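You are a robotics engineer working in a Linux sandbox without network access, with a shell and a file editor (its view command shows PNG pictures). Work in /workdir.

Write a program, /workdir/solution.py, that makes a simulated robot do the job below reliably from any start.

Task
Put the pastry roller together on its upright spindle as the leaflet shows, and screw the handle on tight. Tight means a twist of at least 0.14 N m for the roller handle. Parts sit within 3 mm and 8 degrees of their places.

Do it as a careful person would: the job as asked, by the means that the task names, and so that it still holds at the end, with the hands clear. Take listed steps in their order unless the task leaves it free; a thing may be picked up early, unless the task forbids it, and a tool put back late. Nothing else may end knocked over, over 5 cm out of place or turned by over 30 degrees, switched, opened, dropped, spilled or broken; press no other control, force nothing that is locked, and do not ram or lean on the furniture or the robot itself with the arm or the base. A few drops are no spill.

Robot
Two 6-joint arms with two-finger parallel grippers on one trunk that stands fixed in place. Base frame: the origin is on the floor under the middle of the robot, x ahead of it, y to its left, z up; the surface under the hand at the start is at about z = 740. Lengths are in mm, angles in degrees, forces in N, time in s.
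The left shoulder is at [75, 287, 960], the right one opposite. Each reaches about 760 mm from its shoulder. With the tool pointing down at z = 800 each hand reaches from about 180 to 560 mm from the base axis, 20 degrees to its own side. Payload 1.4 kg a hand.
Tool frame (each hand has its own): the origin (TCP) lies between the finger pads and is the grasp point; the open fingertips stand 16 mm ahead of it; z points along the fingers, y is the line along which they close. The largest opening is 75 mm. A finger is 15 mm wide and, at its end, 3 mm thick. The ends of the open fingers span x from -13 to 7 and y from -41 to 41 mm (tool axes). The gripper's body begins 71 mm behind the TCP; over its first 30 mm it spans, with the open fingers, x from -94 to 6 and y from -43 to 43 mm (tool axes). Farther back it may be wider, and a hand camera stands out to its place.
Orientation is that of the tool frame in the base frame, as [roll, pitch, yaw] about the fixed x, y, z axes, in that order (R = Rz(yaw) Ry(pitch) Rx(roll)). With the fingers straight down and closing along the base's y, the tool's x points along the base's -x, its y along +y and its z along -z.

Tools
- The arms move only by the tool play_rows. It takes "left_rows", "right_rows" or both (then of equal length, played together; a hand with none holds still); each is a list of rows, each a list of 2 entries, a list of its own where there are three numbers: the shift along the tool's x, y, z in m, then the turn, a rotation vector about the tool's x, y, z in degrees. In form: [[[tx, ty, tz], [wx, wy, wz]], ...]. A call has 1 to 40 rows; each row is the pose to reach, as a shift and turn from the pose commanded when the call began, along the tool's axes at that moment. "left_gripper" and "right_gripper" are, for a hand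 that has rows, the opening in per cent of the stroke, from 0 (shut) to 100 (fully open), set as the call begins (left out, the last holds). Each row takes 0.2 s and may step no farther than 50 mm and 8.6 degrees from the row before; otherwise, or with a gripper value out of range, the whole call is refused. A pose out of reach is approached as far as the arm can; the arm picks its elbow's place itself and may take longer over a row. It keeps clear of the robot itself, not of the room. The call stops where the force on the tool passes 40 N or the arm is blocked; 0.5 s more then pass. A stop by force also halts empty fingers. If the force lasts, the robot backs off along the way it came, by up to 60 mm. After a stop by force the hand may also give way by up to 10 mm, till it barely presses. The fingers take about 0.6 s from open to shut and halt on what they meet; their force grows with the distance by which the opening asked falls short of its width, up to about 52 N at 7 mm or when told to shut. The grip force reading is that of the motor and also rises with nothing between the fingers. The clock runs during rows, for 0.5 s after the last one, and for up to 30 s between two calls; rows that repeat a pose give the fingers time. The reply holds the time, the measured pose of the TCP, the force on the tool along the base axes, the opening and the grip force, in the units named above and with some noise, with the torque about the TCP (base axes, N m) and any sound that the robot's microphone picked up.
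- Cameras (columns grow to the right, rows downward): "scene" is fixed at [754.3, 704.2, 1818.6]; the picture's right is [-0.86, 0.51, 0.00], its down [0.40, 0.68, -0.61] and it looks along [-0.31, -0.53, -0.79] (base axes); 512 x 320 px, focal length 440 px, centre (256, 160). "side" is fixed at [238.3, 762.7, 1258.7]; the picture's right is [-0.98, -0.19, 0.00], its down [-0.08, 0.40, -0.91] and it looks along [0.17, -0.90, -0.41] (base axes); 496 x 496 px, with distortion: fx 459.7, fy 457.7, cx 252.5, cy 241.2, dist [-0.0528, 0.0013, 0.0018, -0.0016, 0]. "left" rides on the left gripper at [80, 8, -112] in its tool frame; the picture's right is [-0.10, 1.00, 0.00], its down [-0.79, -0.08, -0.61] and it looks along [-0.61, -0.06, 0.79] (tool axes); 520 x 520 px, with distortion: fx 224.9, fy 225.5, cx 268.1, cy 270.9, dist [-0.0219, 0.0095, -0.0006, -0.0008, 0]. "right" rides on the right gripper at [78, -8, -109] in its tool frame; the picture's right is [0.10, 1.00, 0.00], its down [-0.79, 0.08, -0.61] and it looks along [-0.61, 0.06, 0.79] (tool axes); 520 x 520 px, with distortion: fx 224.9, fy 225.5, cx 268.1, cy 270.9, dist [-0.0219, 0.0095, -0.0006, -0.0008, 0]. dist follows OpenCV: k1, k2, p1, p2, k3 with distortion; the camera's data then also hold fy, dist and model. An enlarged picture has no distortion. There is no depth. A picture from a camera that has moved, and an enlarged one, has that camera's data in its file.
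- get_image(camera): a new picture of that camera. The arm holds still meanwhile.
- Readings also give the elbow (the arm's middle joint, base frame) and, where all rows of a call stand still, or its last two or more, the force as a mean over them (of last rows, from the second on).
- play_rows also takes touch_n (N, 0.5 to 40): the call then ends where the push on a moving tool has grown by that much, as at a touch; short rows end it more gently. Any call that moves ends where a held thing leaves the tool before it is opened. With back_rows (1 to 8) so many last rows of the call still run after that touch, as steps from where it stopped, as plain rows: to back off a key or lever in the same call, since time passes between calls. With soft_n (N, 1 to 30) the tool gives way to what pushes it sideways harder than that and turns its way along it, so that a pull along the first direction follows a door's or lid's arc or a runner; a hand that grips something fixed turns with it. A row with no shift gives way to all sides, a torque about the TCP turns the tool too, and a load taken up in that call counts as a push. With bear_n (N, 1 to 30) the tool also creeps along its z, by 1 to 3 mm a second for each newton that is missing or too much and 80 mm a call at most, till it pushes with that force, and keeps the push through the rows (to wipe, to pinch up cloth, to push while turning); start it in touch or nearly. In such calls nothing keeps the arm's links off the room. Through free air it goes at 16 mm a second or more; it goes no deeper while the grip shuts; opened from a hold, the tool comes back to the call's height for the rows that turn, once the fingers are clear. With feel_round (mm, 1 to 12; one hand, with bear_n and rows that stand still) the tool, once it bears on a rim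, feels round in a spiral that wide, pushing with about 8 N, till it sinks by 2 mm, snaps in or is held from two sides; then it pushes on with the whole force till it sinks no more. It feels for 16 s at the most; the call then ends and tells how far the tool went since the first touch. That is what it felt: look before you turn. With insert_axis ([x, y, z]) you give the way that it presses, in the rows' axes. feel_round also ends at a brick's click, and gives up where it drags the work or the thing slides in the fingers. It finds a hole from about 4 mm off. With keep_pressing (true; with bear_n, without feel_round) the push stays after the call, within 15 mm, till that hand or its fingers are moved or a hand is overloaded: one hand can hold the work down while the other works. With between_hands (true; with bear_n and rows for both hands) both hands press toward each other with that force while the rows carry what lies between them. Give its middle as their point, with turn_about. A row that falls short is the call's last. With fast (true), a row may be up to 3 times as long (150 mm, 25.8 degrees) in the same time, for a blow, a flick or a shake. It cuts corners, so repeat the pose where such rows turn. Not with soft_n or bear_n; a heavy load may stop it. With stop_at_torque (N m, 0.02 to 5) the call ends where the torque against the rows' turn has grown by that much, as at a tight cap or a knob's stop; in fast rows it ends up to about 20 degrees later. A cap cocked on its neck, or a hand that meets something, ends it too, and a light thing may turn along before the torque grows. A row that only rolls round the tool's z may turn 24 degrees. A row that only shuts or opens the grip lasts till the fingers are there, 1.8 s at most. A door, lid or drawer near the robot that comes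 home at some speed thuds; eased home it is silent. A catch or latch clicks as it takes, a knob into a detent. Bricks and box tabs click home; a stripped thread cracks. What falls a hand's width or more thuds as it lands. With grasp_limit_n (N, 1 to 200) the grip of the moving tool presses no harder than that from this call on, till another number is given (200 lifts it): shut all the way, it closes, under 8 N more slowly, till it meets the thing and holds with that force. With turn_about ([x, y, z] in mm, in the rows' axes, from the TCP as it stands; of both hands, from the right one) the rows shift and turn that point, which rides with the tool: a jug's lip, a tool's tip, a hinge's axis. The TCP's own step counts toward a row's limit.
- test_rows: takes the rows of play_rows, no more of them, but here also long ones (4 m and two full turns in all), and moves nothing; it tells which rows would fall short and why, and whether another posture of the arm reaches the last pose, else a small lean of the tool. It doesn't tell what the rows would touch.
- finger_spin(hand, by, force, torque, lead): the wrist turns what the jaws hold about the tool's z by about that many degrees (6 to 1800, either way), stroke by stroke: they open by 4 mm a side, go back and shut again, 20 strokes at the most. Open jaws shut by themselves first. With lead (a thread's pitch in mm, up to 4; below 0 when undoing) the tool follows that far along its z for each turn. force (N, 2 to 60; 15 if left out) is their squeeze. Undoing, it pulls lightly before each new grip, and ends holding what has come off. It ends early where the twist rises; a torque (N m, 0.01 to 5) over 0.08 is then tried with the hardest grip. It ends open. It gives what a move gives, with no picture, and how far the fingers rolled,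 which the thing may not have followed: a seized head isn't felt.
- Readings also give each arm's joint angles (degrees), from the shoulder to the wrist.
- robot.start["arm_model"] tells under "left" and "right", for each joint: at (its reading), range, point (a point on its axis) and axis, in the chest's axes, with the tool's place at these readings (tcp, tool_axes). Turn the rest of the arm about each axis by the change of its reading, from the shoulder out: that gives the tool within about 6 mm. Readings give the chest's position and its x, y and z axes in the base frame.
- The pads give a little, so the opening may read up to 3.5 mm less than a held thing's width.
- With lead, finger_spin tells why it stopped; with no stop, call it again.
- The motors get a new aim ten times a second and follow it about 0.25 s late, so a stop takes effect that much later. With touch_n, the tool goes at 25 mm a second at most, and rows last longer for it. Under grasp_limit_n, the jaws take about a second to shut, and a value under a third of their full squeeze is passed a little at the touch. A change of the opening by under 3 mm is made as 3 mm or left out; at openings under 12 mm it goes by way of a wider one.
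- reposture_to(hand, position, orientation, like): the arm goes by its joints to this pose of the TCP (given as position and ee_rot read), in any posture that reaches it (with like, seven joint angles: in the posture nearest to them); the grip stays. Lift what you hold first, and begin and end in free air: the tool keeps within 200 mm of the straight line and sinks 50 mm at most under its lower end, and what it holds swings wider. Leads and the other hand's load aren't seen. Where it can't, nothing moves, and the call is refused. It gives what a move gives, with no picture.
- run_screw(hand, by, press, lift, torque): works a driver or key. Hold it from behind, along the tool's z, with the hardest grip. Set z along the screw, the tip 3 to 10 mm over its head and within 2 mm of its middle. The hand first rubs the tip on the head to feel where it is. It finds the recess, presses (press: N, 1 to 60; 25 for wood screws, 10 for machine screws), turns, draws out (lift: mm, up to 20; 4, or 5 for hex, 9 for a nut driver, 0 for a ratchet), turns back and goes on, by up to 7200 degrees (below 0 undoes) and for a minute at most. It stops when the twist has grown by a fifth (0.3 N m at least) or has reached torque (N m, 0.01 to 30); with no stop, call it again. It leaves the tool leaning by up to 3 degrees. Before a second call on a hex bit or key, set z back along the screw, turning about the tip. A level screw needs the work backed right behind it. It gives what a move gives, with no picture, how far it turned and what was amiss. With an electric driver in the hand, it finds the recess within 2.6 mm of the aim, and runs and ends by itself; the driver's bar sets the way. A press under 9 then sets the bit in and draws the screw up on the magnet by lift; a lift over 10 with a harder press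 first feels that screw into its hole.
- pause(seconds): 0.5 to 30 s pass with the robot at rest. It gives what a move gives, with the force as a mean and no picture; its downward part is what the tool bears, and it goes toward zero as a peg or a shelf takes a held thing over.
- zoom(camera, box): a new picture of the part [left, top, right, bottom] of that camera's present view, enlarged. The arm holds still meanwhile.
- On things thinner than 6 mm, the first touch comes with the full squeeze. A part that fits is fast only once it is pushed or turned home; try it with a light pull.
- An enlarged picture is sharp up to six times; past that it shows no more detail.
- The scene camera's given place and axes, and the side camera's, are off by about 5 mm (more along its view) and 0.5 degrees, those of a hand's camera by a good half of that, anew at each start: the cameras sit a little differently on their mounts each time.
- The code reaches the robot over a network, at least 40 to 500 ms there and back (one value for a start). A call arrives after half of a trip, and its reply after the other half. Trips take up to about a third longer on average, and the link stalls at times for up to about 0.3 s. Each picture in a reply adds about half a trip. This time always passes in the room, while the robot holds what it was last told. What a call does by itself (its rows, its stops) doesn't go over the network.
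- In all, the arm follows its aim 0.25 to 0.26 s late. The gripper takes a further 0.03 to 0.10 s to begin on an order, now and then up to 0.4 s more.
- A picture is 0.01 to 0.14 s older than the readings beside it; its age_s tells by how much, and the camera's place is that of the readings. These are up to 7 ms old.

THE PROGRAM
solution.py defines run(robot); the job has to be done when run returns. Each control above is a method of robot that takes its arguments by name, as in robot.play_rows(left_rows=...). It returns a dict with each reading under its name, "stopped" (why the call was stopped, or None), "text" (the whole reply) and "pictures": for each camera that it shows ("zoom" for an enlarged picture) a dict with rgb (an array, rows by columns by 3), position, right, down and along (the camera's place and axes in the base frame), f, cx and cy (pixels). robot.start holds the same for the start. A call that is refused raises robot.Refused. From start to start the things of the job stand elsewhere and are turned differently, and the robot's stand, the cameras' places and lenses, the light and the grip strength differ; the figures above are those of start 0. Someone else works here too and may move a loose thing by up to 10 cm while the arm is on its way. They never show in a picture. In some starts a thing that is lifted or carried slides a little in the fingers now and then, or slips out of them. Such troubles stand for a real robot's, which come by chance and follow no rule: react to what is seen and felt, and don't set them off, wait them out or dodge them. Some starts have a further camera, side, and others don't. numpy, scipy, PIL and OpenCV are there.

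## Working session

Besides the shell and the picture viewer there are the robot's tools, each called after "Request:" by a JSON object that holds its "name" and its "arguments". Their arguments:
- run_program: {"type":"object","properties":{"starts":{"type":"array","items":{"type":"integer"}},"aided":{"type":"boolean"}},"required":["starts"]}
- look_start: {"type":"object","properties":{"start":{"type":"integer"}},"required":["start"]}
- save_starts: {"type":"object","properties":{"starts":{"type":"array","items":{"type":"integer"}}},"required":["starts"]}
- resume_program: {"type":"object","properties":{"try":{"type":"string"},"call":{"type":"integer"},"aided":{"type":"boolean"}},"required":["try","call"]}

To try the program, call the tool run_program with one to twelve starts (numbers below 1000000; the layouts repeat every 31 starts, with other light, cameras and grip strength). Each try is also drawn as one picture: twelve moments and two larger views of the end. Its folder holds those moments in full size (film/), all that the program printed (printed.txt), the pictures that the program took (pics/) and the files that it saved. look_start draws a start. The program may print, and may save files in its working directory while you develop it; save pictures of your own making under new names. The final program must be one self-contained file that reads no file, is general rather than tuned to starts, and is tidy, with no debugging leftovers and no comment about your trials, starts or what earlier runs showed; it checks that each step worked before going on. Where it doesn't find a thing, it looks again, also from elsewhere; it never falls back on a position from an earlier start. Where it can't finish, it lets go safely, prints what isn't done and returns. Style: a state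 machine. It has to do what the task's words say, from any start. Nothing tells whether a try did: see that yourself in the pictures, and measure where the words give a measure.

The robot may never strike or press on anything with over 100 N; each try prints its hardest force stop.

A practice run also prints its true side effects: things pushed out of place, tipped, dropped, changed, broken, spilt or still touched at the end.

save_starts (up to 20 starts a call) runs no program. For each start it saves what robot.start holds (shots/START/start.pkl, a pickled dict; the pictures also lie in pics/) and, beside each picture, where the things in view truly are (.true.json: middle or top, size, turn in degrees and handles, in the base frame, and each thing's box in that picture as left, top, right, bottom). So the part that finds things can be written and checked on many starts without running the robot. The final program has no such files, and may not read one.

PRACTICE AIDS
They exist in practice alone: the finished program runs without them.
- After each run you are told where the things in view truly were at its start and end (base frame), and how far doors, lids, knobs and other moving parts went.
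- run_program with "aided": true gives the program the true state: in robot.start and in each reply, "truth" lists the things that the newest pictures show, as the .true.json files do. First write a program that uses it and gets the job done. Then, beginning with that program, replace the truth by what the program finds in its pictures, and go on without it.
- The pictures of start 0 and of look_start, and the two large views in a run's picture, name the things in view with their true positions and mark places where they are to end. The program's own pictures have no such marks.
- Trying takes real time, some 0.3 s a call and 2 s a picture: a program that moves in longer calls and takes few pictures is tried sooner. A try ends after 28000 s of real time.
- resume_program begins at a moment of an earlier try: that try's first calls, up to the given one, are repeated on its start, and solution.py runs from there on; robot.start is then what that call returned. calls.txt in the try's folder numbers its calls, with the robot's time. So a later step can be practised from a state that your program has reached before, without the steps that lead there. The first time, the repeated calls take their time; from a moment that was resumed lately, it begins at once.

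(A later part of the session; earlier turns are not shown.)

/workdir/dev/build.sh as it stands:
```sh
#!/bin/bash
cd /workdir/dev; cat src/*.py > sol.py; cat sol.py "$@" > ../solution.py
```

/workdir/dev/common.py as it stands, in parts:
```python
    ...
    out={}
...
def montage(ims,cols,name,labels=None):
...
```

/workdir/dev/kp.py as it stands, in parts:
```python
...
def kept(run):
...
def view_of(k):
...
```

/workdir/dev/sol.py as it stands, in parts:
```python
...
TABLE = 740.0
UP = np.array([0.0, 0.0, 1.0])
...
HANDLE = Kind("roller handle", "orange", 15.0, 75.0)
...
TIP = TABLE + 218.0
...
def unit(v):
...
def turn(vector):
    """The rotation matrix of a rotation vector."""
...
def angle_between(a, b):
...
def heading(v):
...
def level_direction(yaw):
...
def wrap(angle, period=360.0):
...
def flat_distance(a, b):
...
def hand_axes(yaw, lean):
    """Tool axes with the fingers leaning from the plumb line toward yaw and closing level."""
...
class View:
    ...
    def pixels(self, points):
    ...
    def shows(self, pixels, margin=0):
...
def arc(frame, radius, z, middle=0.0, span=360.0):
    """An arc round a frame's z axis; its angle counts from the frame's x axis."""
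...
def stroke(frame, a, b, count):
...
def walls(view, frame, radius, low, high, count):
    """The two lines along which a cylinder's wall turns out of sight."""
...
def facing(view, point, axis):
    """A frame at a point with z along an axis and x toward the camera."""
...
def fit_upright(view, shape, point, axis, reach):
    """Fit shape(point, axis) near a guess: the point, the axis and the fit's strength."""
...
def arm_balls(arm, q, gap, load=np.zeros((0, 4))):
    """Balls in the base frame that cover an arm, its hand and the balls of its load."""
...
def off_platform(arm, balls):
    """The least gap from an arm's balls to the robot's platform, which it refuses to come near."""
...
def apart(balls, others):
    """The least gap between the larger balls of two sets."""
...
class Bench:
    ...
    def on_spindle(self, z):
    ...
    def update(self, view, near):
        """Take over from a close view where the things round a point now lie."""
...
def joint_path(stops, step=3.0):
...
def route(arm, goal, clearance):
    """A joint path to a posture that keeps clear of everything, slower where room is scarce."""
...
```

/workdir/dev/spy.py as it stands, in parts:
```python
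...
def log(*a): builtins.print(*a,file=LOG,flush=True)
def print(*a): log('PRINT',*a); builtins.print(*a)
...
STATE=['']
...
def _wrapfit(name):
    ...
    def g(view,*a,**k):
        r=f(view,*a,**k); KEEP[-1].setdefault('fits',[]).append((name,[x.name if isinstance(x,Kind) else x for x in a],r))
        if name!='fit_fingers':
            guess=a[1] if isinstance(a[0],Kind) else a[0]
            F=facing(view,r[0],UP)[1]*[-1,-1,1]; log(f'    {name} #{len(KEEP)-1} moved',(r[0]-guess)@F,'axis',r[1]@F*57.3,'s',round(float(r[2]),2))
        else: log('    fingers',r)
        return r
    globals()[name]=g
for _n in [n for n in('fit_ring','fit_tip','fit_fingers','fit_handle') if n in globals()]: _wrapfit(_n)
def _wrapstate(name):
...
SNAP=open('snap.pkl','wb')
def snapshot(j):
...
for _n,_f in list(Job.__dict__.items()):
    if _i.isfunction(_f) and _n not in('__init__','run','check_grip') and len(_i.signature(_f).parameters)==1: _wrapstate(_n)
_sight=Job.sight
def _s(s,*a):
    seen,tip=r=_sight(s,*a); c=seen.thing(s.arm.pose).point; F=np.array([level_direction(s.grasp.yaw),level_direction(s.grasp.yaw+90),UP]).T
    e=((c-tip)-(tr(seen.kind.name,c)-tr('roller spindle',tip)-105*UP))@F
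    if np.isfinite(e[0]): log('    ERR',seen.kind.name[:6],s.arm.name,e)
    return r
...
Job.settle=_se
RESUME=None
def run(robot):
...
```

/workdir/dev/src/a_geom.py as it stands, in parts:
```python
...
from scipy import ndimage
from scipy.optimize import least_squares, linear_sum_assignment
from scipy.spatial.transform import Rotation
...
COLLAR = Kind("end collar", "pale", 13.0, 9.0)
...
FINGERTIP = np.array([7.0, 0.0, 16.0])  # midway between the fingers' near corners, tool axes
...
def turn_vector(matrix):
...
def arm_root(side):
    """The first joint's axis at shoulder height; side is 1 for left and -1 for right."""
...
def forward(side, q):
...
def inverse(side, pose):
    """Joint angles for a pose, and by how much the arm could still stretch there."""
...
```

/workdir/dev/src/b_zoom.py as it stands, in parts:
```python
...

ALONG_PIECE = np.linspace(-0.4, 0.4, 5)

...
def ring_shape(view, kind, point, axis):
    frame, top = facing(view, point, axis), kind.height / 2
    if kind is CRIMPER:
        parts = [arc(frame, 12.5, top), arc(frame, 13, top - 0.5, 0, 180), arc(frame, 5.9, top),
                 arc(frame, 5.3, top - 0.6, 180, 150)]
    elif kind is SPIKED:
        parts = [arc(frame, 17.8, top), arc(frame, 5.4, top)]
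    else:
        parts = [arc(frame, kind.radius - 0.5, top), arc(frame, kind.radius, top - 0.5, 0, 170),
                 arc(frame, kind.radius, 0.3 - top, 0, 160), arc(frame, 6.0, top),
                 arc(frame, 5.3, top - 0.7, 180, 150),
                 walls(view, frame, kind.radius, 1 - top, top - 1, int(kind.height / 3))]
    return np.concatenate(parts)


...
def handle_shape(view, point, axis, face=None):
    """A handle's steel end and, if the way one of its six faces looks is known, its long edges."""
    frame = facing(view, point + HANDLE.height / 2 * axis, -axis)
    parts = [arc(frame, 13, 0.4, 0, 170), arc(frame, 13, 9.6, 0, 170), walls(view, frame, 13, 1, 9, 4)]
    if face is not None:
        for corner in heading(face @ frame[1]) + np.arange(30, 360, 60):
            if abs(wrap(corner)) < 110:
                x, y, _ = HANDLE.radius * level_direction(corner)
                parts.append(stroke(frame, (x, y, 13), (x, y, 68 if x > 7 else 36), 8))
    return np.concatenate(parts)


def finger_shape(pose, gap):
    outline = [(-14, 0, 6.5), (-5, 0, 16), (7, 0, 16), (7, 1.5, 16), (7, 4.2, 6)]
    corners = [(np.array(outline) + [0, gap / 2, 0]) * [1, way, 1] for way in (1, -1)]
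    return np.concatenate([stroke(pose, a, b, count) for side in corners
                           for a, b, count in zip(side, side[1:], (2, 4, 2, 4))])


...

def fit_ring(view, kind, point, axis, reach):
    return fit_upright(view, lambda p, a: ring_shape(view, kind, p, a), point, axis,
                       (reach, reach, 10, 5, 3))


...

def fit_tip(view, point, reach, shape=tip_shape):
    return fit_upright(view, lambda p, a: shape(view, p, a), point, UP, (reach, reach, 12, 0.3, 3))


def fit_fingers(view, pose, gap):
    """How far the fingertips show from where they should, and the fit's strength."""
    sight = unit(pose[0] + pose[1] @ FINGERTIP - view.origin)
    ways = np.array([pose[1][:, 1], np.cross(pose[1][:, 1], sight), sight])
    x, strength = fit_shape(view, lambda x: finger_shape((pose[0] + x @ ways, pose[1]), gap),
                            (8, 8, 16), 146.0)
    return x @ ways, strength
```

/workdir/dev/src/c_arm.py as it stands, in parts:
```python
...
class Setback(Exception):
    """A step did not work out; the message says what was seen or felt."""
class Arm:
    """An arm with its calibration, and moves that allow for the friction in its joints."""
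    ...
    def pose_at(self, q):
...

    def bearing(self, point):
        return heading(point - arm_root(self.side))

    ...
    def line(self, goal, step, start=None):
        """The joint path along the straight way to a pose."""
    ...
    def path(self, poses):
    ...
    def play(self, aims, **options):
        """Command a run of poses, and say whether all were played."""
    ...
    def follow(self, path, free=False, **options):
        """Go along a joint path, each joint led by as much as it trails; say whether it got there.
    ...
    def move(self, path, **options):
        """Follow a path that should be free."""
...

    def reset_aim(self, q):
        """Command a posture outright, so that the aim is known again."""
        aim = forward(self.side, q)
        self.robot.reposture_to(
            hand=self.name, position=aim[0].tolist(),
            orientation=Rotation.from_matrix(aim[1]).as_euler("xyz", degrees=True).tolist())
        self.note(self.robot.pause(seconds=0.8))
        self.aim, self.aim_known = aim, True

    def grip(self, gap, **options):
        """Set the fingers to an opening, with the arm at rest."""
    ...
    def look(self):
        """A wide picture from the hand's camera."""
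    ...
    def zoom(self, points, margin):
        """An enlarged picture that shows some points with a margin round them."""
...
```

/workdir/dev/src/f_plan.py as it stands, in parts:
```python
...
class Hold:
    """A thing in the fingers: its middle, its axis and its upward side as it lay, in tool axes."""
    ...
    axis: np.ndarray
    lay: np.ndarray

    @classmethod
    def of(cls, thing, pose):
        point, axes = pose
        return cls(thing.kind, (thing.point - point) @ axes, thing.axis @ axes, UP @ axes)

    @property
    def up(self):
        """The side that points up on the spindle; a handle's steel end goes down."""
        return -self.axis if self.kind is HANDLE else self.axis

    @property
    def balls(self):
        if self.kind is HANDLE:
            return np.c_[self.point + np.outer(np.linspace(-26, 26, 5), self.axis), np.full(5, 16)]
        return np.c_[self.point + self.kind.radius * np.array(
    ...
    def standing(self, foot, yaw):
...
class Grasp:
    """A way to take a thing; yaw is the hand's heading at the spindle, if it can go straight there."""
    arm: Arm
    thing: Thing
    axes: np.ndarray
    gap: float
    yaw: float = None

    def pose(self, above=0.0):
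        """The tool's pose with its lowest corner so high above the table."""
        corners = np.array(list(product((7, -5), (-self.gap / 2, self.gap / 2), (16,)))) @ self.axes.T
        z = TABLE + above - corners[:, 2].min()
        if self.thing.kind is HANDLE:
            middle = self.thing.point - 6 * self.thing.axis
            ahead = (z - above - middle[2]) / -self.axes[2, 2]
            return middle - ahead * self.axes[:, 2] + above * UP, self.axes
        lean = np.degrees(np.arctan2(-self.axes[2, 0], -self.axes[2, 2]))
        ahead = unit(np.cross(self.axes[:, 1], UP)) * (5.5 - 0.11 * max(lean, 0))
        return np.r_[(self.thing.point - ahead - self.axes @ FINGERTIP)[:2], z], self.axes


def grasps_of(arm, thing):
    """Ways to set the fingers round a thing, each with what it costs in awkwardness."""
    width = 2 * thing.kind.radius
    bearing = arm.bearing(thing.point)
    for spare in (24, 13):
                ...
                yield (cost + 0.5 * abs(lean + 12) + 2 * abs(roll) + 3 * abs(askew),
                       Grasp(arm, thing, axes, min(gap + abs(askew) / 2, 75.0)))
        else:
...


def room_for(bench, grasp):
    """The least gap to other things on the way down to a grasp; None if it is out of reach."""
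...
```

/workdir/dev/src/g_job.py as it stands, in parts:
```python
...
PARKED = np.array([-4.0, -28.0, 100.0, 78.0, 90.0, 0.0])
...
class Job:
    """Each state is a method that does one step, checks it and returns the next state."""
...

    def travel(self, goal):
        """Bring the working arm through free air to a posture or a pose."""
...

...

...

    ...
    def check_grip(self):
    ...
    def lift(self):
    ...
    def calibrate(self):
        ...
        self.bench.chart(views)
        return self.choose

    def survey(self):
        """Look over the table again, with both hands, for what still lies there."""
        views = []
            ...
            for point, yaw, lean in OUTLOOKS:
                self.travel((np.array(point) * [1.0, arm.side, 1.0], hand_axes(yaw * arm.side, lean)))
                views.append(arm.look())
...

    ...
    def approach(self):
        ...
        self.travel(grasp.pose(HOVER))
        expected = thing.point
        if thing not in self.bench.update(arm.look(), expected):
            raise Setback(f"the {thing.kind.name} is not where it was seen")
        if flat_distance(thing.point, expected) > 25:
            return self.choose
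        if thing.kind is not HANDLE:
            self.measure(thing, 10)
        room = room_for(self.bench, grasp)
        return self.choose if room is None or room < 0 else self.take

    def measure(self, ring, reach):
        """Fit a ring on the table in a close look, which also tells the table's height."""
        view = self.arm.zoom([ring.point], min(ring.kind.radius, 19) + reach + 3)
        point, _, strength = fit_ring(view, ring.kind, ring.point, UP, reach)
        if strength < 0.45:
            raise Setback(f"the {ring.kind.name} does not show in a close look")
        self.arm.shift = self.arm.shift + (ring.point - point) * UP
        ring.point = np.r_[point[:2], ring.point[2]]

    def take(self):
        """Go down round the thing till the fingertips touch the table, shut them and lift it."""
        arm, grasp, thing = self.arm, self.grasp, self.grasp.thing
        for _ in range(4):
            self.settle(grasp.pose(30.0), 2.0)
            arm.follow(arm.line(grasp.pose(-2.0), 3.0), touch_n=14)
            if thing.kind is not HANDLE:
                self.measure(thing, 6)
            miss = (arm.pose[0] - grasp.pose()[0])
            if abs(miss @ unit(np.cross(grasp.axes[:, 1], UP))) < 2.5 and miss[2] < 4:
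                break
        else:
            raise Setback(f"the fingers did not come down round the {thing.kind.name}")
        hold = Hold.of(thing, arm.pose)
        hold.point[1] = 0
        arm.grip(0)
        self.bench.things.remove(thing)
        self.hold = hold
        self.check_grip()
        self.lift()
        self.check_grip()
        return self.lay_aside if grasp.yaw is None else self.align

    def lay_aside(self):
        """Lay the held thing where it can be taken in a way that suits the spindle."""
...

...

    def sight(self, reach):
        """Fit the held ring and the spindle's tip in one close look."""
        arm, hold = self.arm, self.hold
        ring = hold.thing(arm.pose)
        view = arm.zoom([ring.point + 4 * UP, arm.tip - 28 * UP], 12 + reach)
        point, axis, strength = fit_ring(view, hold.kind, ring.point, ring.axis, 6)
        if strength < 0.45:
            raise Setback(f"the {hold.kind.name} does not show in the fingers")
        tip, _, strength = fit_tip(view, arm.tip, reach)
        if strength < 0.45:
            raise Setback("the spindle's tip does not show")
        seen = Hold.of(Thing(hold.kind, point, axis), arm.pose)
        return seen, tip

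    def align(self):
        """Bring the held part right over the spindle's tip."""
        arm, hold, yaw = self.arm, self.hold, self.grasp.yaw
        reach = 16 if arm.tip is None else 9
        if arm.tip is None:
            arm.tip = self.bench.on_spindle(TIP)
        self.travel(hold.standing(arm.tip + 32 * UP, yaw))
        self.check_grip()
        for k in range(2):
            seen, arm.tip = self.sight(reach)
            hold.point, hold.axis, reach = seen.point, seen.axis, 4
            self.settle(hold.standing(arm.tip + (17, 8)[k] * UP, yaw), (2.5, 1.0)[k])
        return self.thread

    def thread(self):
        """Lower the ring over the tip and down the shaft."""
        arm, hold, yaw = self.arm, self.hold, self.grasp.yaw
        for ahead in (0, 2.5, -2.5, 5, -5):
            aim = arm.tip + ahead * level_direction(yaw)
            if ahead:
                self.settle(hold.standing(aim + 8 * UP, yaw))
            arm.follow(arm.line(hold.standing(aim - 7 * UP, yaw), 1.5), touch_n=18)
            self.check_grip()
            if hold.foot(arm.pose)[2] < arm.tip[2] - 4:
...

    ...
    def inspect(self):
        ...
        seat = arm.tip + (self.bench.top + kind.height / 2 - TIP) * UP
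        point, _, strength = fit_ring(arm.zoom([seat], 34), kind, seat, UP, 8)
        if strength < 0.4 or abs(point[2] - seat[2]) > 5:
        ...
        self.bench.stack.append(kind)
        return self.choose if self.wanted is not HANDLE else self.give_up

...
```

View /workdir/dev/m1.png

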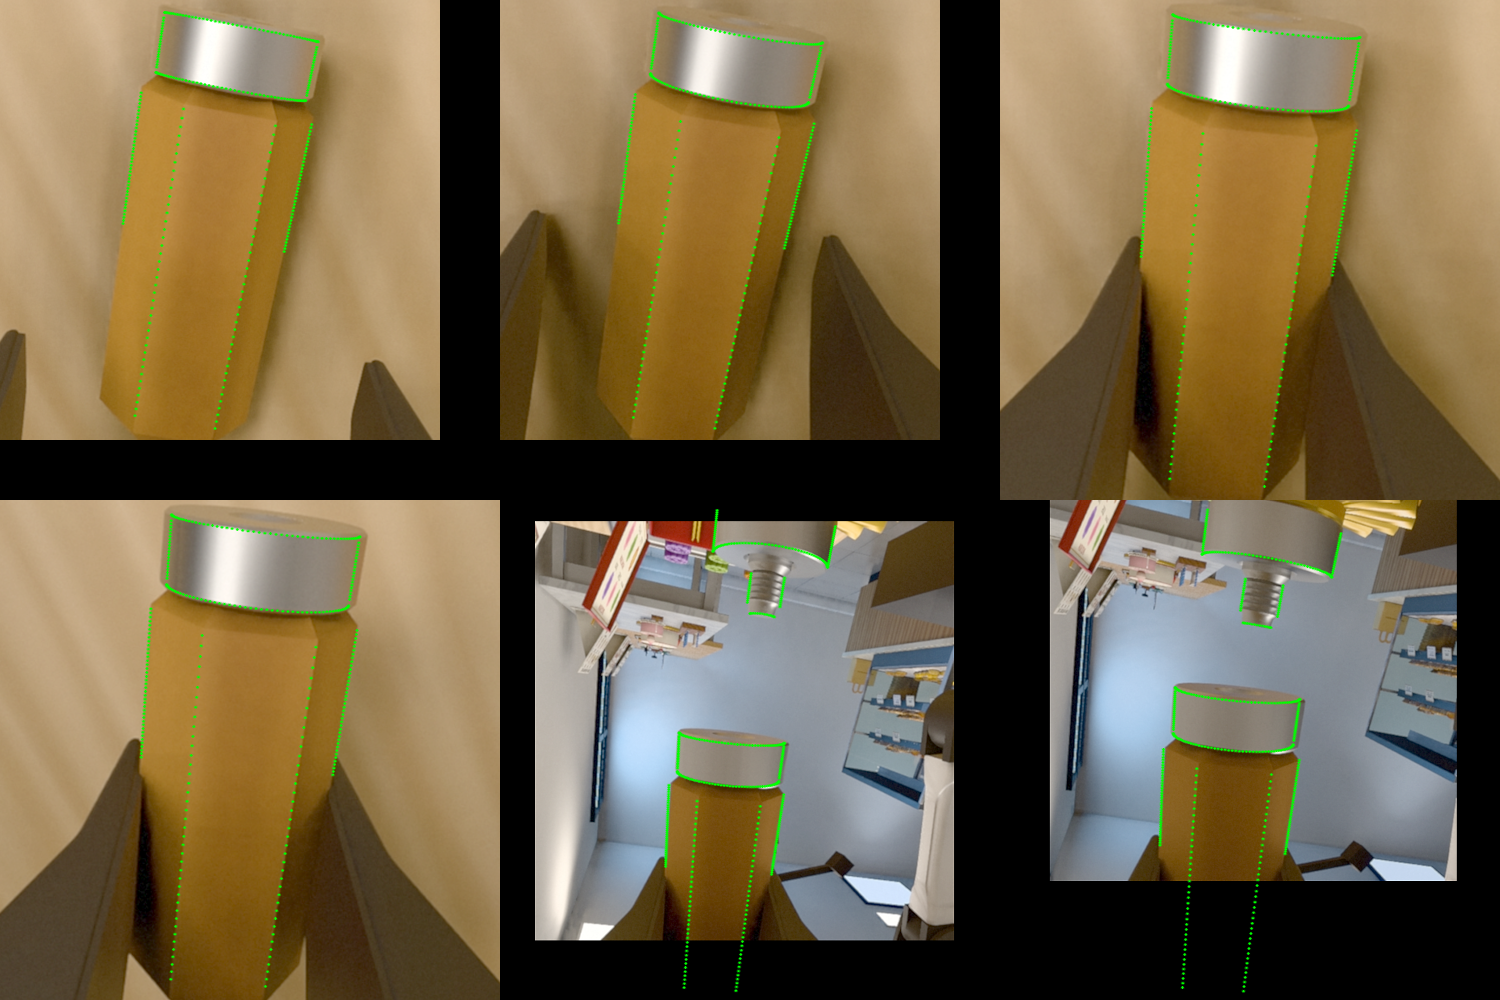

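```bash
cd /workdir/dev; cat > t20.py <<'E'
from kp import *
K=kept('021_start2')
lay=np.array([0.174,0,-.985]); ax=np.array([.985,0,.174])
def hs(view,point,axis,face,r,z0,z1,hr):
    frame = facing(view, point + HANDLE.height / 2 * axis, -axis)
    parts = [arc(frame, r, z0, 0, 170), arc(frame, r, z1, 0, 170), walls(view, frame, r, 1, 9, 4)]
    for corner in heading(face @ frame[1]) + np.arange(30, 360, 60):
        if abs(wrap(corner)) < 110:
            x, y, _ = hr * level_direction(corner)
            parts.append(stroke(frame, (x, y, 13), (x, y, 66 if x > 7 else 36), 8))
    return np.concatenate(parts)
for r,z0,z1,hr in [(13.5,.4,9.6,15),(13.75,.4,9.6,15),(14,.4,9.6,15),(14,.5,9.2,15),(14,.5,10,15),(13.75,.5,10,15),(14.25,.5,9.6,15)]:
    o=[]
    for i in(3,4,6,8):
        k=K[i]; v=view_of(k); p,R=k['pose']
        f=fit_upright(v,lambda P,A:hs(v,P,A,R@lay,r,z0,z1,hr),p+R@[7.6,0,6.4],R@ax,(4,4,8,4,3)); o.append(np.r_[(f[0]-p)@R,f[1]@R[:,2]*57.3,f[2]*100])
    o=np.array(o); print(r,z0,z1,hr,o[:,4].mean().round(1),o[:,4],'z',o[:,2],'pitch',o[:,3])
E
python t20.py
```

```text
13.5 0.4 9.6 15 63.2 [61.7 66.5 65.8 58.8] z [6.1 6.  5.7 6.1] pitch [10.5 11.3 11.2 10.1]
13.75 0.4 9.6 15 65.6 [64.  69.6 67.  61.8] z [6.4 6.4 7.  6.7] pitch [11.3 11.  11.1 11. ]
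14 0.4 9.6 15 66.1 [63.8 70.8 67.  62.8] z [6.9 7.  8.3 8.3] pitch [11.9 11.3 10.5 10.3]
14 0.5 9.2 15 63.6 [60.5 68.5 65.3 60.1] z [7.  6.4 6.8 7. ] pitch [11.3 11.8 11.8 11. ]
14 0.5 10 15 66.0 [63.8 70.  67.5 62.8] z [7.2 7.3 7.8 8.2] pitch [11.9 11.5 11.5 10.5]
13.75 0.5 10 15 65.5 [63.7 69.1 67.5 61.6] z [6.7 6.7 7.4 7.1] pitch [11.3 11.  10.9 10.6]
14.25 0.5 9.6 15 64.5 [60.4 68.2 66.6 62.7] z [7.  7.6 8.5 8.5] pitch [13.3 11.6 11.3 11.2]
```

```bash
cd /workdir/dev; python - <<'E'
s=open('src/b_zoom.py').read()
s=s.replace("parts = [arc(frame, 13, 0.4, 0, 170), arc(frame, 13, 9.6, 0, 170), walls(view, frame, 13, 1, 9, 4)]","parts = [arc(frame, 13.85, z, 0, 170) for z in (0.45, 9.8)] + [walls(view, frame, 13.85, 1, 9, 4)]")
s=s.replace("68 if x > 7","66 if x > 7")
s=s.replace("[arc(frame, 12.5, top), arc(frame, 13, top - 0.5, 0, 180)","[arc(frame, 12.6, top), arc(frame, 13.1, top - 0.5, 0, 180)")
old=s[s.index("def fit_ring("):s.index("def fit_tip(")]
new='''def fit_part(view, kind, point, axis, reach, face=UP):
    """Fit a ring or the handle; face is the way one of the handle's six faces looks."""
    def shape(point, axis):
        return handle_shape(view, point, axis, face) if kind is HANDLE else ring_shape(view, kind, point, axis)

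    return fit_upright(view, shape, point, axis, (reach, reach, 10, 5, 3))


def best_fit(view, kind, point, axis, reach, pivot, face=UP):
    """Fit a part and, if that is weak, try again farther round and turned about a pivot."""
    best = fit_part(view, kind, point, axis, reach, face)
    for angle in (0, 8, -8, 16, -16, 26, -26):
        if best[2] > CLEAR:
            break
        swivel = turn(angle * pivot)
        best = max(best, fit_part(view, kind, point, swivel @ axis, max(reach, 11),
                                  None if face is None else swivel @ face), key=lambda fit: fit[2])
    return best


'''
s=s.replace(old,new)
s=s.replace('''ALONG_PIECE = np''','''CLEAR, FAINT = 0.56, 0.45  # the strength of a fit that needs no second try, and the least one
ALONG_PIECE = np''')
open('src/b_zoom.py','w').write(s)

s=open('src/g_job.py').read()
old=s[s.index("    def travel(self, goal):"):s.index("    @property\n    def gripping")]
new='''    def way_to(self, goal):
        """A path for the working arm through free air to a posture."""
        arm, idle = self.arm, self.arms[self.arm is self.arms[0]]
        other = arm_balls(idle, idle.q, idle.gap)
        load = self.hold.balls if self.hold else np.zeros((0, 4))

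        def clearance(q):
            balls = arm_balls(arm, q, arm.gap, load)
            return min(self.bench.room(balls), (balls[:, 2] - balls[:, 3]).min() - TABLE - 12,
                       off_platform(arm, balls) * 4 + 12, apart(balls, other) - 30)

        if not arm.aim_known and clearance(arm.q) > 15:
            arm.reset_aim(arm.q)
        return route(arm, goal, clearance)

    def travel(self, pose):
        self.arm.move(self.way_to(self.arm.path([pose])[0]))

    def use(self, arm):
        if arm is not self.arm:
            self.arm.move(self.way_to(PARKED))
            self.arm = arm

    def settle(self, pose, within=np.inf):
        """Come down on a pose from above, always the same way, till the joints stop close to it."""
        arm, high = self.arm, (pose[0] + 22 * UP, pose[1])
        above = arm.path([high])[0]
        aside = above + [1.3, 0, 0, 0, 2, -2]
        for attempt in range(4):
            way = joint_path([arm.q, aside], 2.0) if attempt else self.way_to(aside)
            arm.move(way + joint_path([aside, above], 0.6) + arm.line(pose, 4.5, high))
            if flat_distance(arm.pose[0], pose[0]) < within:
                return

'''
s=s.replace(old,new)
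s=s.replace("self.travel((np.array(point) * [1.0, arm.side, 1.0], hand_axes(yaw * arm.side, lean)))","self.travel((np.array(point) * [1.0, arm.side, 1.0], hand_axes(yaw * arm.side, lean)))")
old=s[s.index("        expected = thing.point\n"):s.index("    def lay_aside(self):")]
new='''        expected = thing.point
        self.bench.update(arm.look(), expected)
        if flat_distance(thing.point, expected) > 25:
            return self.choose
        self.measure(thing, 11)
        if thing.kind is HANDLE:
            grasp.square_up()
        room = room_for(self.bench, grasp)
        return self.choose if room is None or room < 0 else self.take

    def measure(self, thing, reach):
        """Fit a thing on the table in a close look, which also tells the table's height."""
        size = 36 if thing.kind is HANDLE else min(thing.kind.radius, 19)
        view = self.arm.zoom([thing.point], size + reach + 3)
        point, axis, strength = best_fit(view, thing.kind, thing.point, thing.axis, reach, UP)
        if strength < FAINT:
            raise Setback(f"the {thing.kind.name} does not show where it was seen")
        self.arm.raise_by((thing.point - point)[2])
        thing.point = np.r_[point[:2], thing.point[2]]
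        if thing.kind is HANDLE:
            thing.axis = unit(axis * [1, 1, 0])

    def take(self):
        """Go down round the thing till the fingertips touch the table, shut them and lift it."""
        arm, grasp, thing = self.arm, self.grasp, self.grasp.thing
        for _ in range(4):
            self.settle(grasp.pose(30.0), 2.5)
            arm.follow(arm.line(grasp.pose(-2.0), 3.0), touch_n=14)
            self.measure(thing, 6)
            miss = arm.pose[0] - grasp.pose()[0]
            ahead = miss @ unit(np.cross(grasp.axes[:, 1], UP))
            if (abs(ahead) < 5 if thing.kind is HANDLE else -3.5 < ahead < 2) and miss[2] < 4:
                break
        else:
            raise Setback(f"the fingers did not come down round the {thing.kind.name}")
        self.hold = Hold.of(thing, arm.pose)
        arm.grip(0)
        self.bench.things.remove(thing)
        self.check_grip()
        self.lift()
        self.check_grip()
        return self.lay_aside if grasp.yaw is None else self.align

'''
s=s.replace(old,new)
old=s[s.index("    def sight(self, reach):"):s.index("    def thread(self):")]
new='''    def sight(self, reach):
        """Fit the held part and the spindle's tip in one close look."""
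        arm, hold = self.arm, self.hold
        part, axes = hold.thing(arm.pose), arm.pose[1]
        top, low = (25, 14) if hold.kind is HANDLE else (4, 28)
        view = arm.zoom([part.point + top * UP, arm.tip - low * UP], 12 + reach)
        point, axis, strength = best_fit(view, hold.kind, part.point, part.axis, 5, axes[:, 1],
                                         axes @ hold.lay)
        if strength < FAINT:
            raise Setback(f"the {hold.kind.name} does not show in the fingers")
        hold.point, hold.axis = (point - arm.pose[0]) @ axes, axis @ axes
        shape = capped_tip_shape if hold.kind is HANDLE else tip_shape
        for reach in (reach, 18):
            tip, _, strength = fit_tip(view, arm.tip, reach, shape)
            if strength > FAINT + 0.05:
                arm.tip = tip
                return
        raise Setback("the spindle's tip does not show")

    def align(self):
        """Bring the held part right over the spindle's tip."""
        arm, hold, yaw = self.arm, self.hold, self.grasp.yaw
        known = arm.tip is not None and hold.kind is not HANDLE
        if arm.tip is None:
            arm.tip = self.bench.on_spindle(TIP)
        for attempt in range(6):
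            near = known or attempt > 0
            self.settle(hold.standing(arm.tip + (11 if near else 22) * UP, yaw))
            self.check_grip()
            self.sight(7 if near else 15)
            miss = flat_distance(hold.foot(arm.pose), arm.tip)
            tilt = angle_between(arm.pose[1] @ hold.up, UP)
            if near and miss < (1.0 if hold.kind is HANDLE else 1.6) + 0.3 * attempt and tilt < 3:
                return self.engage if hold.kind is HANDLE else self.thread
        raise Setback(f"the {hold.kind.name} did not come over the spindle's tip")

'''
s=s.replace(old,new)
s=s.replace('point, _, strength = fit_ring(arm.zoom([seat], 34), kind, seat, UP, 8)','point, _, strength = fit_part(arm.zoom([seat], 34), kind, seat, UP, 8)')
s=s.replace("return self.choose if self.wanted is not HANDLE else self.give_up","return self.choose\n\n    def engage(self):\n        return None")
open('src/g_job.py','w').write(s)

s=open('src/c_arm.py').read()
s=s.replace('''    def bearing(self, point):''','''    def raise_by(self, height):
        """Mend the calibration when the hand turns out to be so much higher than thought."""
        self.shift = self.shift + height * UP
        if self.tip is not None:
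            self.tip = self.tip + height * UP

    def bearing(self, point):''')
open('src/c_arm.py','w').write(s)

s=open('src/f_plan.py').read()
s=s.replace('''        point, axes = pose
        return cls(thing.kind, (thing.point - point) @ axes, thing.axis @ axes, UP @ axes)
''','''        """The hold that comes of shutting the fingers, which centre the thing and square a handle."""
        point, axes = pose
        axis = unit(thing.axis @ axes * [1, thing.kind is not HANDLE, 1])
        return cls(thing.kind, (thing.point - point) @ axes * [1, 0, 1], axis, UP @ axes)
''')
s=s.replace('''    def pose(self, above=0.0):''','''    def square_up(self):
        """Turn about the plumb line so that the fingers close square to a handle."""
        across = np.cross(UP, self.thing.axis)
        self.axes = turn(wrap(heading(across) - heading(self.axes[:, 1]) + self.askew, 180) * UP) @ self.axes

    def pose(self, above=0.0):''')
s=s.replace("    gap: float\n    yaw: float = None","    gap: float\n    askew: float = 0.0\n    yaw: float = None")
s=s.replace("min(gap + abs(askew) / 2, 75.0)))","min(gap + abs(askew) / 2, 75.0), askew))")
open('src/f_plan.py','w').write(s)

s=open('spy.py').read()
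s=s.replace("('fit_ring','fit_tip','fit_fingers','fit_handle')","('fit_part','fit_tip','fit_fingers')")
s=s.replace("[x.name if isinstance(x,Kind) else x for x in a]","[x.name if isinstance(x,Kind) else x for x in a if not callable(x)]")
s=s.replace("seen,tip=r=_sight(s,*a); c=seen.thing(s.arm.pose).point;","r=_sight(s,*a); seen,tip=s.hold,s.arm.tip; c=seen.thing(s.arm.pose).point;")
s=s.replace("if np.isfinite(e[0]): log('    ERR',seen.kind.name[:6],s.arm.name,e)","log('    ERR',seen.kind.name[:6],s.arm.name,e,'miss',(seen.foot(s.arm.pose)-tip)@F,'tilt',(s.arm.pose[1]@seen.up@F)[:2]*57.3)")
s=s.replace("not in('__init__','run','check_grip')","not in('__init__','run','check_grip','lift','back_off')")
open('spy.py','w').write(s)
E
cat > q3.py <<'E'
RESUME=('020_start2',235,'give_up','choose')
def rep(s,tag):
    a=s.arm; a.zoom([a.tip+15*UP],40); T=s.robot.truth
    h=[t for t in T if t['name']=='roller handle']; sp=[t for t in T if 'spindle' in t['name']]
    log(tag,'call',s.robot.n,'foot-tip',s.hold.foot(a.pose)-a.tip,'yaw',round(heading(a.pose[1][:,2])),'gap',a.gap,'F',a.reply[a.name+'_contact_force'],'T',a.reply[a.name+'_ft_torque'],[(t['centre'],t['yaw'],t['tilt'],{k:v for k,v in t.items() if k not in('name','centre','size','yaw','tilt','box')}) for t in h],[t['centre'] for t in sp])
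def engage(s):
    STATE[0]='engage'; a=s.arm; h=s.hold; yaw=s.grasp.yaw
    pickle.dump((s.robot.n,'engage',snapshot(s)),SNAP); SNAP.flush(); log('engage call',s.robot.n)
    for d in(-3,-7,-11):
        a.follow(a.line(h.standing(a.tip+d*UP,yaw),1.5),touch_n=18); rep(s,d)
    foot=h.foot(a.pose)
    for k in range(4):
        a.follow(a.path([h.standing(foot-4*UP,yaw-30*k-5*(i+1)) for i in range(6)])); rep(s,f'turn{k}')
    a.follow(a.line((a.pose[0]+14*UP,a.pose[1]),2.),touch_n=12); rep(s,'pull')
    pickle.dump((s.robot.n,'end',snapshot(s)),SNAP); SNAP.flush()
Job.engage=engage
E
./build.sh spy.py q3.py
```

```text
(no output)
```

Request:
{"name": "resume_program", "arguments": {"try": "020_start2", "call": 235, "aided": true}}

```text
start 2: the program ran to its end; ended at 694 s after 40 calls; force stops 0; side effects: roller handle is still touched; picture: runs/022_start2/film.png
truly, at the start (base frame, mm): crimping wheel middle [310.0, 3.0, 746.0], turned 60.0 degrees; long spacer middle [480.0, 148.0, 749.0], turned -96.0 degrees; spiked wheel middle [467.0, 37.0, 746.0], turned 58.0 degrees; short spacer middle [381.0, -317.0, 745.0], turned 141.0 degrees; spiked wheel middle [374.0, 147.0, 746.0], turned 130.0 degrees; short spacer middle [487.0, -67.0, 745.0], turned 166.0 degrees; spiked wheel middle [281.0, -100.0, 746.0], turned 71.0 degrees; long spacer middle [343.0, -385.0, 749.0], turned 57.0 degrees; crimping wheel middle [467.0, -205.0, 746.0], turned 28.0 degrees; end collar middle [587.0, -162.0, 744.0], turned -116.0 degrees; roller handle middle [291.0, -288.0, 754.0], turned -124.0 degrees; short card divider middle [348.0, 367.0, 766.0], turned 2.0 degrees; roller spindle middle [407.0, -70.0, 853.0], turned -88.0 degrees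; short card divider middle [349.0, 331.0, 766.0], turned 2.0 degrees; mooncake tin lid middle [461.0, 583.0, 851.0], turned to 112.0 degrees (shut 0.0, open 112.0); short card divider middle [351.0, 295.0, 766.0], turned 2.0 degrees
truly, at the end (base frame, mm): crimping wheel middle [407.0, -69.0, 834.0], turned 44.0 degrees; long spacer middle [406.0, -67.0, 922.0], turned -129.0 degrees; spiked wheel middle [406.0, -67.0, 907.0], turned 42.0 degrees; short spacer middle [406.0, -68.0, 875.0], turned 176.0 degrees; spiked wheel middle [406.0, -68.0, 885.0], turned 111.0 degrees; short spacer middle [406.0, -68.0, 896.0], turned 158.0 degrees; spiked wheel middle [407.0, -68.0, 864.0], turned 61.0 degrees; long spacer middle [406.0, -69.0, 849.0], turned 104.0 degrees; crimping wheel middle [406.0, -67.0, 937.0], turned 48.0 degrees; end collar middle [406.0, -66.0, 948.0], turned -100.0 degrees; roller handle middle [406.0, -65.0, 997.0], turned 160.0 degrees; roller spindle middle [406.0, -68.0, 858.0], turned -88.0 degrees; short card divider middle [349.0, 331.0, 766.0], turned 2.0 degrees; short card divider middle [351.0, 295.0, 766.0], turned 2.0 degrees; short card divider middle [348.0, 367.0, 766.0], turned 2.0 degrees; long card divider middle [352.0, 259.0, 766.0], turned 2.0 degrees
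truly, parts that move: mooncake tin lid turns from 0 (shut) to 112 (open) degrees: 112 at the start, 112 to 112 on the way, 112 at the end
```

```bash
cd /workdir/dev && cut -c1-300 ../runs/022_start2/log.txt; python kp.py 022_start2 engage 4 350
```

```text
choose call 235 t 0 roller handle
   right [ 286.9 -297.9  754. ] yaw -120 lean -10 roll 0 gap 54.0 syaw 98
approach call 235 t 0
    fit_part #1 moved [-2.  -0.  -0.5] axis [-56.2  11.    0.7] s 0.61
take call 239 t 619
    settle 1 [-2.5  0.1 -1.9]
    STOP 241 stopped in row 14 (right hand): the force on the tool changed by as much as was asked; the commanded pose now lies on the row's line, as far along as 
    fit_part #2 moved [-0.8 -0.2  0.6] axis [-56.5   9.5  -0.3] s 0.65
   hold [7.1 0.  6.6] gap 29.0
align call 244 t 633
    settle 4 [-0.9 -0.2  0.4]
    fit_part #3 moved [ 0.5 -0.2  0.2] axis [  0.3   0.7 -57.3] s 0.74
    fit_tip #3 moved [3.8 0.1 1.8] axis [-0.   1.3 57.3] s 0.68
    ERR roller right [ 0.4 -1.1  1.2] miss [-3.2  0.9 20.7] tilt [-0.3 -0.7]
    settle 1 [ 0.2  0.4 -2.9]
    fit_part #4 moved [ 0.1  0.4 -0.2] axis [ -1.    1.6 -57.3] s 0.75
    fit_tip #4 moved [ 1.  -0.4 -0.1] axis [ 0.1  1.8 57.3] s 0.73
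    ERR roller right [-0.8 -0.3  0.4] miss [-1.4  1.7  7.9] tilt [ 1.1 -1.5]
    settle 1 [-2.3 -1.1 -2.1]
    fit_part #5 moved [-0.1 -0.3  0.2] axis [ -0.    1.3 -57.3] s 0.75
    fit_tip #5 moved [ 0.7 -0.2  0.2] axis [-0.2  1.3 57.3] s 0.72
    ERR roller right [-1.9 -0.4  0.4] miss [-1.6  3.4  8.9] tilt [ 0.1 -1.3]
    settle 1 [ 2.4  1.  -1.4]
    fit_part #6 moved [ 0.1 -0.  -0.3] axis [ -0.7  -1.3 -57.3] s 0.75
    fit_tip #6 moved [-0.6  0.4 -0.3] axis [-0.2  1.3 57.3] s 0.67
    ERR roller right [-0.2 -0.8  0.1] miss [ 1.1 -3.9  9.6] tilt [0.6 1.3]
    settle 1 [ 1.3 -0.8  0.7]
    fit_part #7 moved [-0.6 -0.3 -0.1] axis [  0.5  -1.4 -57.3] s 0.73
    fit_tip #7 moved [ 0.3 -0.1 -0.1] axis [ 0.1  1.7 57.3] s 0.66
    ERR roller right [-1.7 -0.7  0.2] miss [-1.4 -2.5 11.8] tilt [-0.6  1.3]
    settle 1 [0.3 0.2 1.1]
    fit_part #8 moved [0.6 0.7 0.1] axis [  0.3  -0.2 -57.3] s 0.74
    fit_tip #8 moved [-0.7  0.2  0.2] axis [-0.1  1.5 57.3] s 0.69
    ERR roller right [-0.7 -0.5  0.4] miss [ 1.7  0.1 11.9] tilt [-0.3  0.1]
engage call 259
-3 call 261 foot-tip [ 0.   0.5 -3.1] yaw 97 gap 29.0 F [-0.6, -1.2, 3.2] T [-0.12, 0.13, -0.01] [([406.0, -69.0, 992.0], -81.0, 0, {'foot_top_z': [955.0, 1030.0]})] [[407.0, -70.0, 853.0]]
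-7 call 263 foot-tip [-1.   0.3 -2.9] yaw 97 gap 29.0 F [3.4, -2.3, 4.1] T [-0.44, 0.0, -0.02] [([407.0, -71.0, 992.0], -81.0, 0, {'foot_top_z': [955.0, 1030.0]})] [[407.0, -70.0, 853.0]]
-11 call 265 foot-tip [ 0.2 -0.1 -3.4] yaw 97 gap 29.0 F [-3.1, 0.7, 4.7] T [-0.26, 0.17, -0.02] [([407.0, -70.0, 992.0], -81.0, 0, {'foot_top_z': [955.0, 1030.0]})] [[407.0, -70.0, 853.0]]
turn0 call 267 foot-tip [-0.7  1.7 -5.5] yaw 68 gap 29.0 F [6.4, 2.0, -1.9] T [0.41, -0.12, 0.16] [([403.0, -69.0, 992.0], -109.0, 1, {'foot_top_z': [954.0, 1030.0]})] [[405.0, -70.0, 853.0]]
turn1 call 269 foot-tip [ 0.2  0.3 -6.6] yaw 38 gap 29.0 F [6.0, 2.8, -2.9] T [0.24, -0.27, 0.11] [([404.0, -69.0, 992.0], -139.0, 1, {'foot_top_z': [954.0, 1030.0]})] [[406.0, -70.0, 853.0]]
turn2 call 271 foot-tip [ 0.6  1.4 -6.4] yaw 8 gap 29.0 F [-1.9, -4.0, -1.0] T [0.09, -0.01, 0.1] [([404.0, -66.0, 992.0], -169.0, 1, {'foot_top_z': [954.0, 1030.0]})] [[406.0, -69.0, 853.0]]
turn3 call 273 foot-tip [ 1.5  0.3 -4. ] yaw -22 gap 29.0 F [-0.8, -6.3, -1.3] T [0.04, 0.09, 0.07] [([406.0, -66.0, 992.0], 160.0, 1, {'foot_top_z': [954.0, 1030.0]})] [[406.0, -68.0, 853.0]]
pull call 275 foot-tip [ 1.5 -0.2  1.6] yaw -23 gap 29.0 F [2.4, -2.2, -8.5] T [0.09, -0.47, -0.04] [([406.0, -65.0, 997.0], 160.0, 1, {'foot_top_z': [959.0, 1035.0]})] [[406.0, -68.0, 858.0]]
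END 209 s real 17 pics
```

```bash
cd /workdir/dev && python - <<'E'
from kp import *
K=kept('022_start2'); S=[k for k in K if k['tag']=='engage']
ims=[cv2.resize(S[i]['rgb'],(400,400)) for i in(0,4,7)]
f=sorted(glob.glob('../runs/022_start2/film/*')); print(f[-3:])
for n in(f[0],f[-1]):
    im=np.array(Image.open(n).convert('RGB')); print(im.shape)
K=kept('020_start2'); S=[k for k in K if k['tag']=='approach' and k['dist'].any()]
for k in K:
    if k['tag'] in('approach','calibrate') and k['dist'].any():
        v=view_of(k); u=v.pixels(np.array([407,-70,765.])); d=np.linalg.norm(v.origin-[407,-70,765.])
        if v.shows(u,50) and d<260: ims.append(cv2.resize(cv2.getRectSubPix(k['rgb'],(130,130),tuple(map(float,u))),(400,400),interpolation=cv2.INTER_CUBIC))
montage(ims[:6],3,'m1.png')
E
```

```text
['../runs/022_start2/film/09_679s.png', '../runs/022_start2/film/10_694s.png', '../runs/022_start2/film/11_694s.png']
(400, 640, 3)
(400, 640, 3)
```

View /workdir/dev/m1.png

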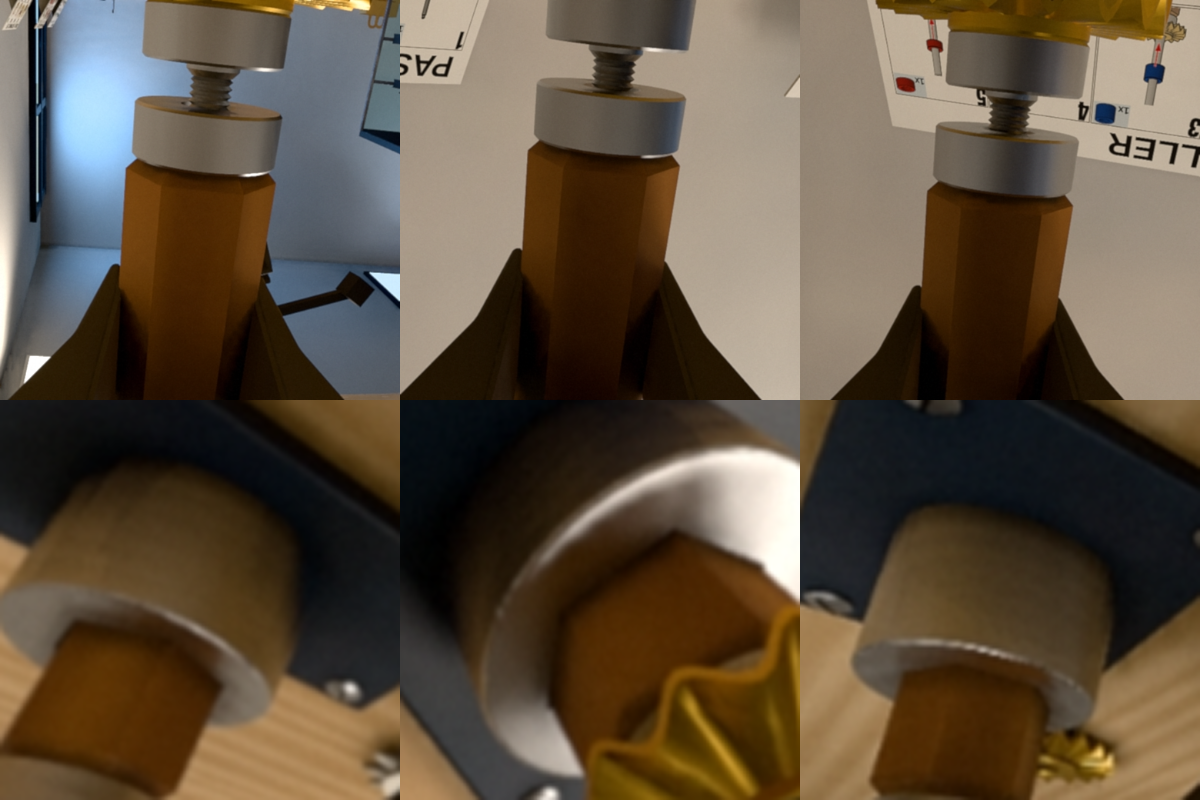

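```bash
cd /workdir/dev; python - <<'E'
s=open('src/a_geom.py').read()
s=s.replace("least_squares, linear_sum_assignment","least_squares, linear_sum_assignment, nnls")
open('src/a_geom.py','w').write(s)
s=open('src/c_arm.py').read()
s=s.replace('''    def reset_aim(self, q):''','''    def nudge(self, pose, local, within):
        """Creep up on a nearby pose till a point of the tool is plumb over its place there.

        Each joint only turns on the way that it last went, in which friction has no slack.
        """
        def error(q):
            point, axes = self.pose_at(q)
            return np.r_[point - pose[0] + (axes - pose[1]) @ local,
                         turn_vector(axes @ pose[1].T)] * [1, 1, 0.2, 0.3, 0.3, 0.1]

        for _ in range(4):
            off, ways = error(self.q), np.diag(2.0 * self.forth - 1)
            slopes = np.array([error(self.q + way) - off for way in ways]).T
            steps = nnls(np.r_[slopes, 0.5 * np.eye(6)], np.r_[-off, np.zeros(6)])[0]
            if np.linalg.norm(off[:2]) < within or np.linalg.norm((slopes @ steps)[:2]) < within / 2:
                break
            aim = inverse(self.side, self.aim)[0] + steps @ ways
            self.play([forward(self.side, aim)] * 2)
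        if self.aim_known:
            self.lag[self.forth, range(6)] = inverse(self.side, self.aim)[0] - self.q
        return np.linalg.norm(error(self.q)[:2])

    def reset_aim(self, q):''')
open('src/c_arm.py','w').write(s)

s=open('src/b_zoom.py').read()
s=s.replace('''def finger_shape(pose, gap):''','''def joint_shape(view, point, axis, gap):
    """The end collar with its top at a point, and the handle's steel end a gap above it."""
    frame = facing(view, point, axis)
    return np.concatenate([arc(frame, COLLAR.radius, z, 0, 170) for z in (-0.5, -8.6)]
                          + [walls(view, frame, COLLAR.radius, -8, -1, 4),
                             handle_shape(view, point + (gap + HANDLE.height / 2) * axis, -axis)])


def finger_shape(pose, gap):''')
s=s.replace('''def fit_fingers(''','''def fit_joint(view, point):
    """The collar's top, the gap from it to the handle, and the fit's strength."""
    fits = [(*fit_upright(view, lambda p, a: joint_shape(view, p, a, gap), point, UP, (8, 6, 10, 2, 3)), gap)
            for gap in np.arange(0, 11.1, 1.0)]
    top, _, strength, gap = max(fits, key=lambda fit: fit[2])
    return top, gap, strength


def fit_fingers(''')
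open('src/b_zoom.py','w').write(s)

s=open('src/g_job.py').read()
old=s[s.index("    def settle(self, pose"):s.index("    @property\n    def gripping")]
new='''    def settle(self, pose):
        """Come down on a pose from above, so that the joints' slack always lies the same way."""
        arm, high = self.arm, (pose[0] + 22 * UP, pose[1])
        above = arm.path([high])[0]
        aside = above + [1.3, 0, 0, 0, 2, -2]
        arm.move(self.way_to(aside) + joint_path([aside, above], 0.6) + arm.line(pose, 4.5, high))

'''
s=s.replace(old,new)
s=s.replace('''            self.settle(grasp.pose(30.0), 2.5)
''','''            self.settle(grasp.pose(30.0))
            arm.nudge(grasp.pose(30.0), FINGERTIP, 1.2)
''')
old=s[s.index("        for attempt in range(6):\n            near"):s.index("    def thread(self):")]
new='''        for attempt in range(5):
            near = known or attempt > 0
            self.settle(hold.standing(arm.tip + (11 if near else 20) * UP, yaw))
            self.check_grip()
            self.sight(7 if near else 15)
            foot = hold.foot(arm.pose)
            if flat_distance(foot, arm.tip) < 6 and angle_between(arm.pose[1] @ hold.up, UP) < 3:
                if self.centre(arm.tip) < 1.2:
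                    return self.engage if hold.kind is HANDLE else self.thread
        raise Setback(f"the {hold.kind.name} did not come over the spindle's tip")

    def centre(self, point):
        """Nudge the held part plumb over a point, and say how far off it stays."""
        arm, hold = self.arm, self.hold
        foot = hold.foot(arm.pose)
        return arm.nudge(hold.standing(np.r_[point[:2], foot[2]], self.grasp.yaw),
                         (foot - arm.pose[0]) @ arm.pose[1], 0.6 if hold.kind is HANDLE else 1.0)

'''
s=s.replace(old,new)
s=s.replace("self.settle(hold.standing(aim + 8 * UP, yaw))\n","self.settle(hold.standing(aim + 8 * UP, yaw))\n                self.centre(aim)\n")
open('src/g_job.py','w').write(s)
s=open('spy.py').read()
s=s.replace("RESUME=None","""_nudge=Arm.nudge
def _nu(s,*a):
    n=s.robot.n; r=_nudge(s,*a); log('    nudge',s.robot.n-n,round(r,1)); return r
Arm.nudge=_nu
RESUME=None""")
open('spy.py','w').write(s)
E
python - <<'E'
import os; os.system('./build.sh')
from t17 import *
np.set_printoptions(precision=1)
for side in(1,-1):
  for lean,sw in((25,0),(78,65),(78,0)):
    P=np.array([450,0,980.]); b=heading(P-arm_root(side)); pose=(P,hand_axes(b+sw,lean)); q=inverse(side,pose)[0]; q2=inverse(side,(P-20*UP,pose[1]))[0]
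    F=np.array([level_direction(b),level_direction(b+90),UP]); J=np.array([F@(forward(side,q+e)[0]-P) for e in np.eye(6)])
    print(side,lean,sw,'q',q,'dq',q2-q); print('    radial',J[:,0],'lateral',J[:,1])
E
```

```text
1 25 0 q [37.6 38.1 54.5 62.4 90.   0. ] dq [ 0.  -0.9  6.1 -5.2  0.   0. ]
    radial [-0.1  0.3 -3.3 -4.1 -0.   0. ] lateral [-8.6 -0.  -0.  -0.   2.9 -0.8]
1 78 65 q [ 55.6  33.8  83.1  33.4 166.2  59.6] dq [ 0.   1.2  2.8 -4.   0.   0. ]
    radial [-0.1  0.3 -3.4 -2.4 -0.9  0.7] lateral [-8.6 -0.1  1.1  0.8  1.7 -0.3]
1 78 0 q [ 37.6   9.1 130.5 -37.6  90.   -0. ] dq [ 0.  3.  2. -5.  0.  0.]
    radial [-0.1  0.3 -4.3 -1.7 -0.   0. ] lateral [-8.6 -0.  -0.   0.   2.9 -0.8]
-1 25 0 q [37.6 38.1 54.5 62.4 90.   0. ] dq [ 0.  -0.9  6.1 -5.2  0.   0. ]
    radial [-0.1  0.3 -3.3 -4.1 -0.   0. ] lateral [ 8.6  0.   0.   0.  -2.9  0.8]
-1 78 65 q [ 19.5  33.8  83.1  33.4  13.8 -59.6] dq [ 0.   1.2  2.8 -4.   0.   0. ]
    radial [-0.1  0.3 -3.4 -2.4  0.8 -0.7] lateral [ 8.6 -0.1  1.1  0.8 -1.7  0.3]
-1 78 0 q [ 37.6   9.1 130.5 -37.6  90.   -0. ] dq [ 0.  3.  2. -5.  0.  0.]
    radial [-0.1  0.3 -4.3 -1.7 -0.   0. ] lateral [ 8.6  0.   0.  -0.  -2.9  0.8]
```

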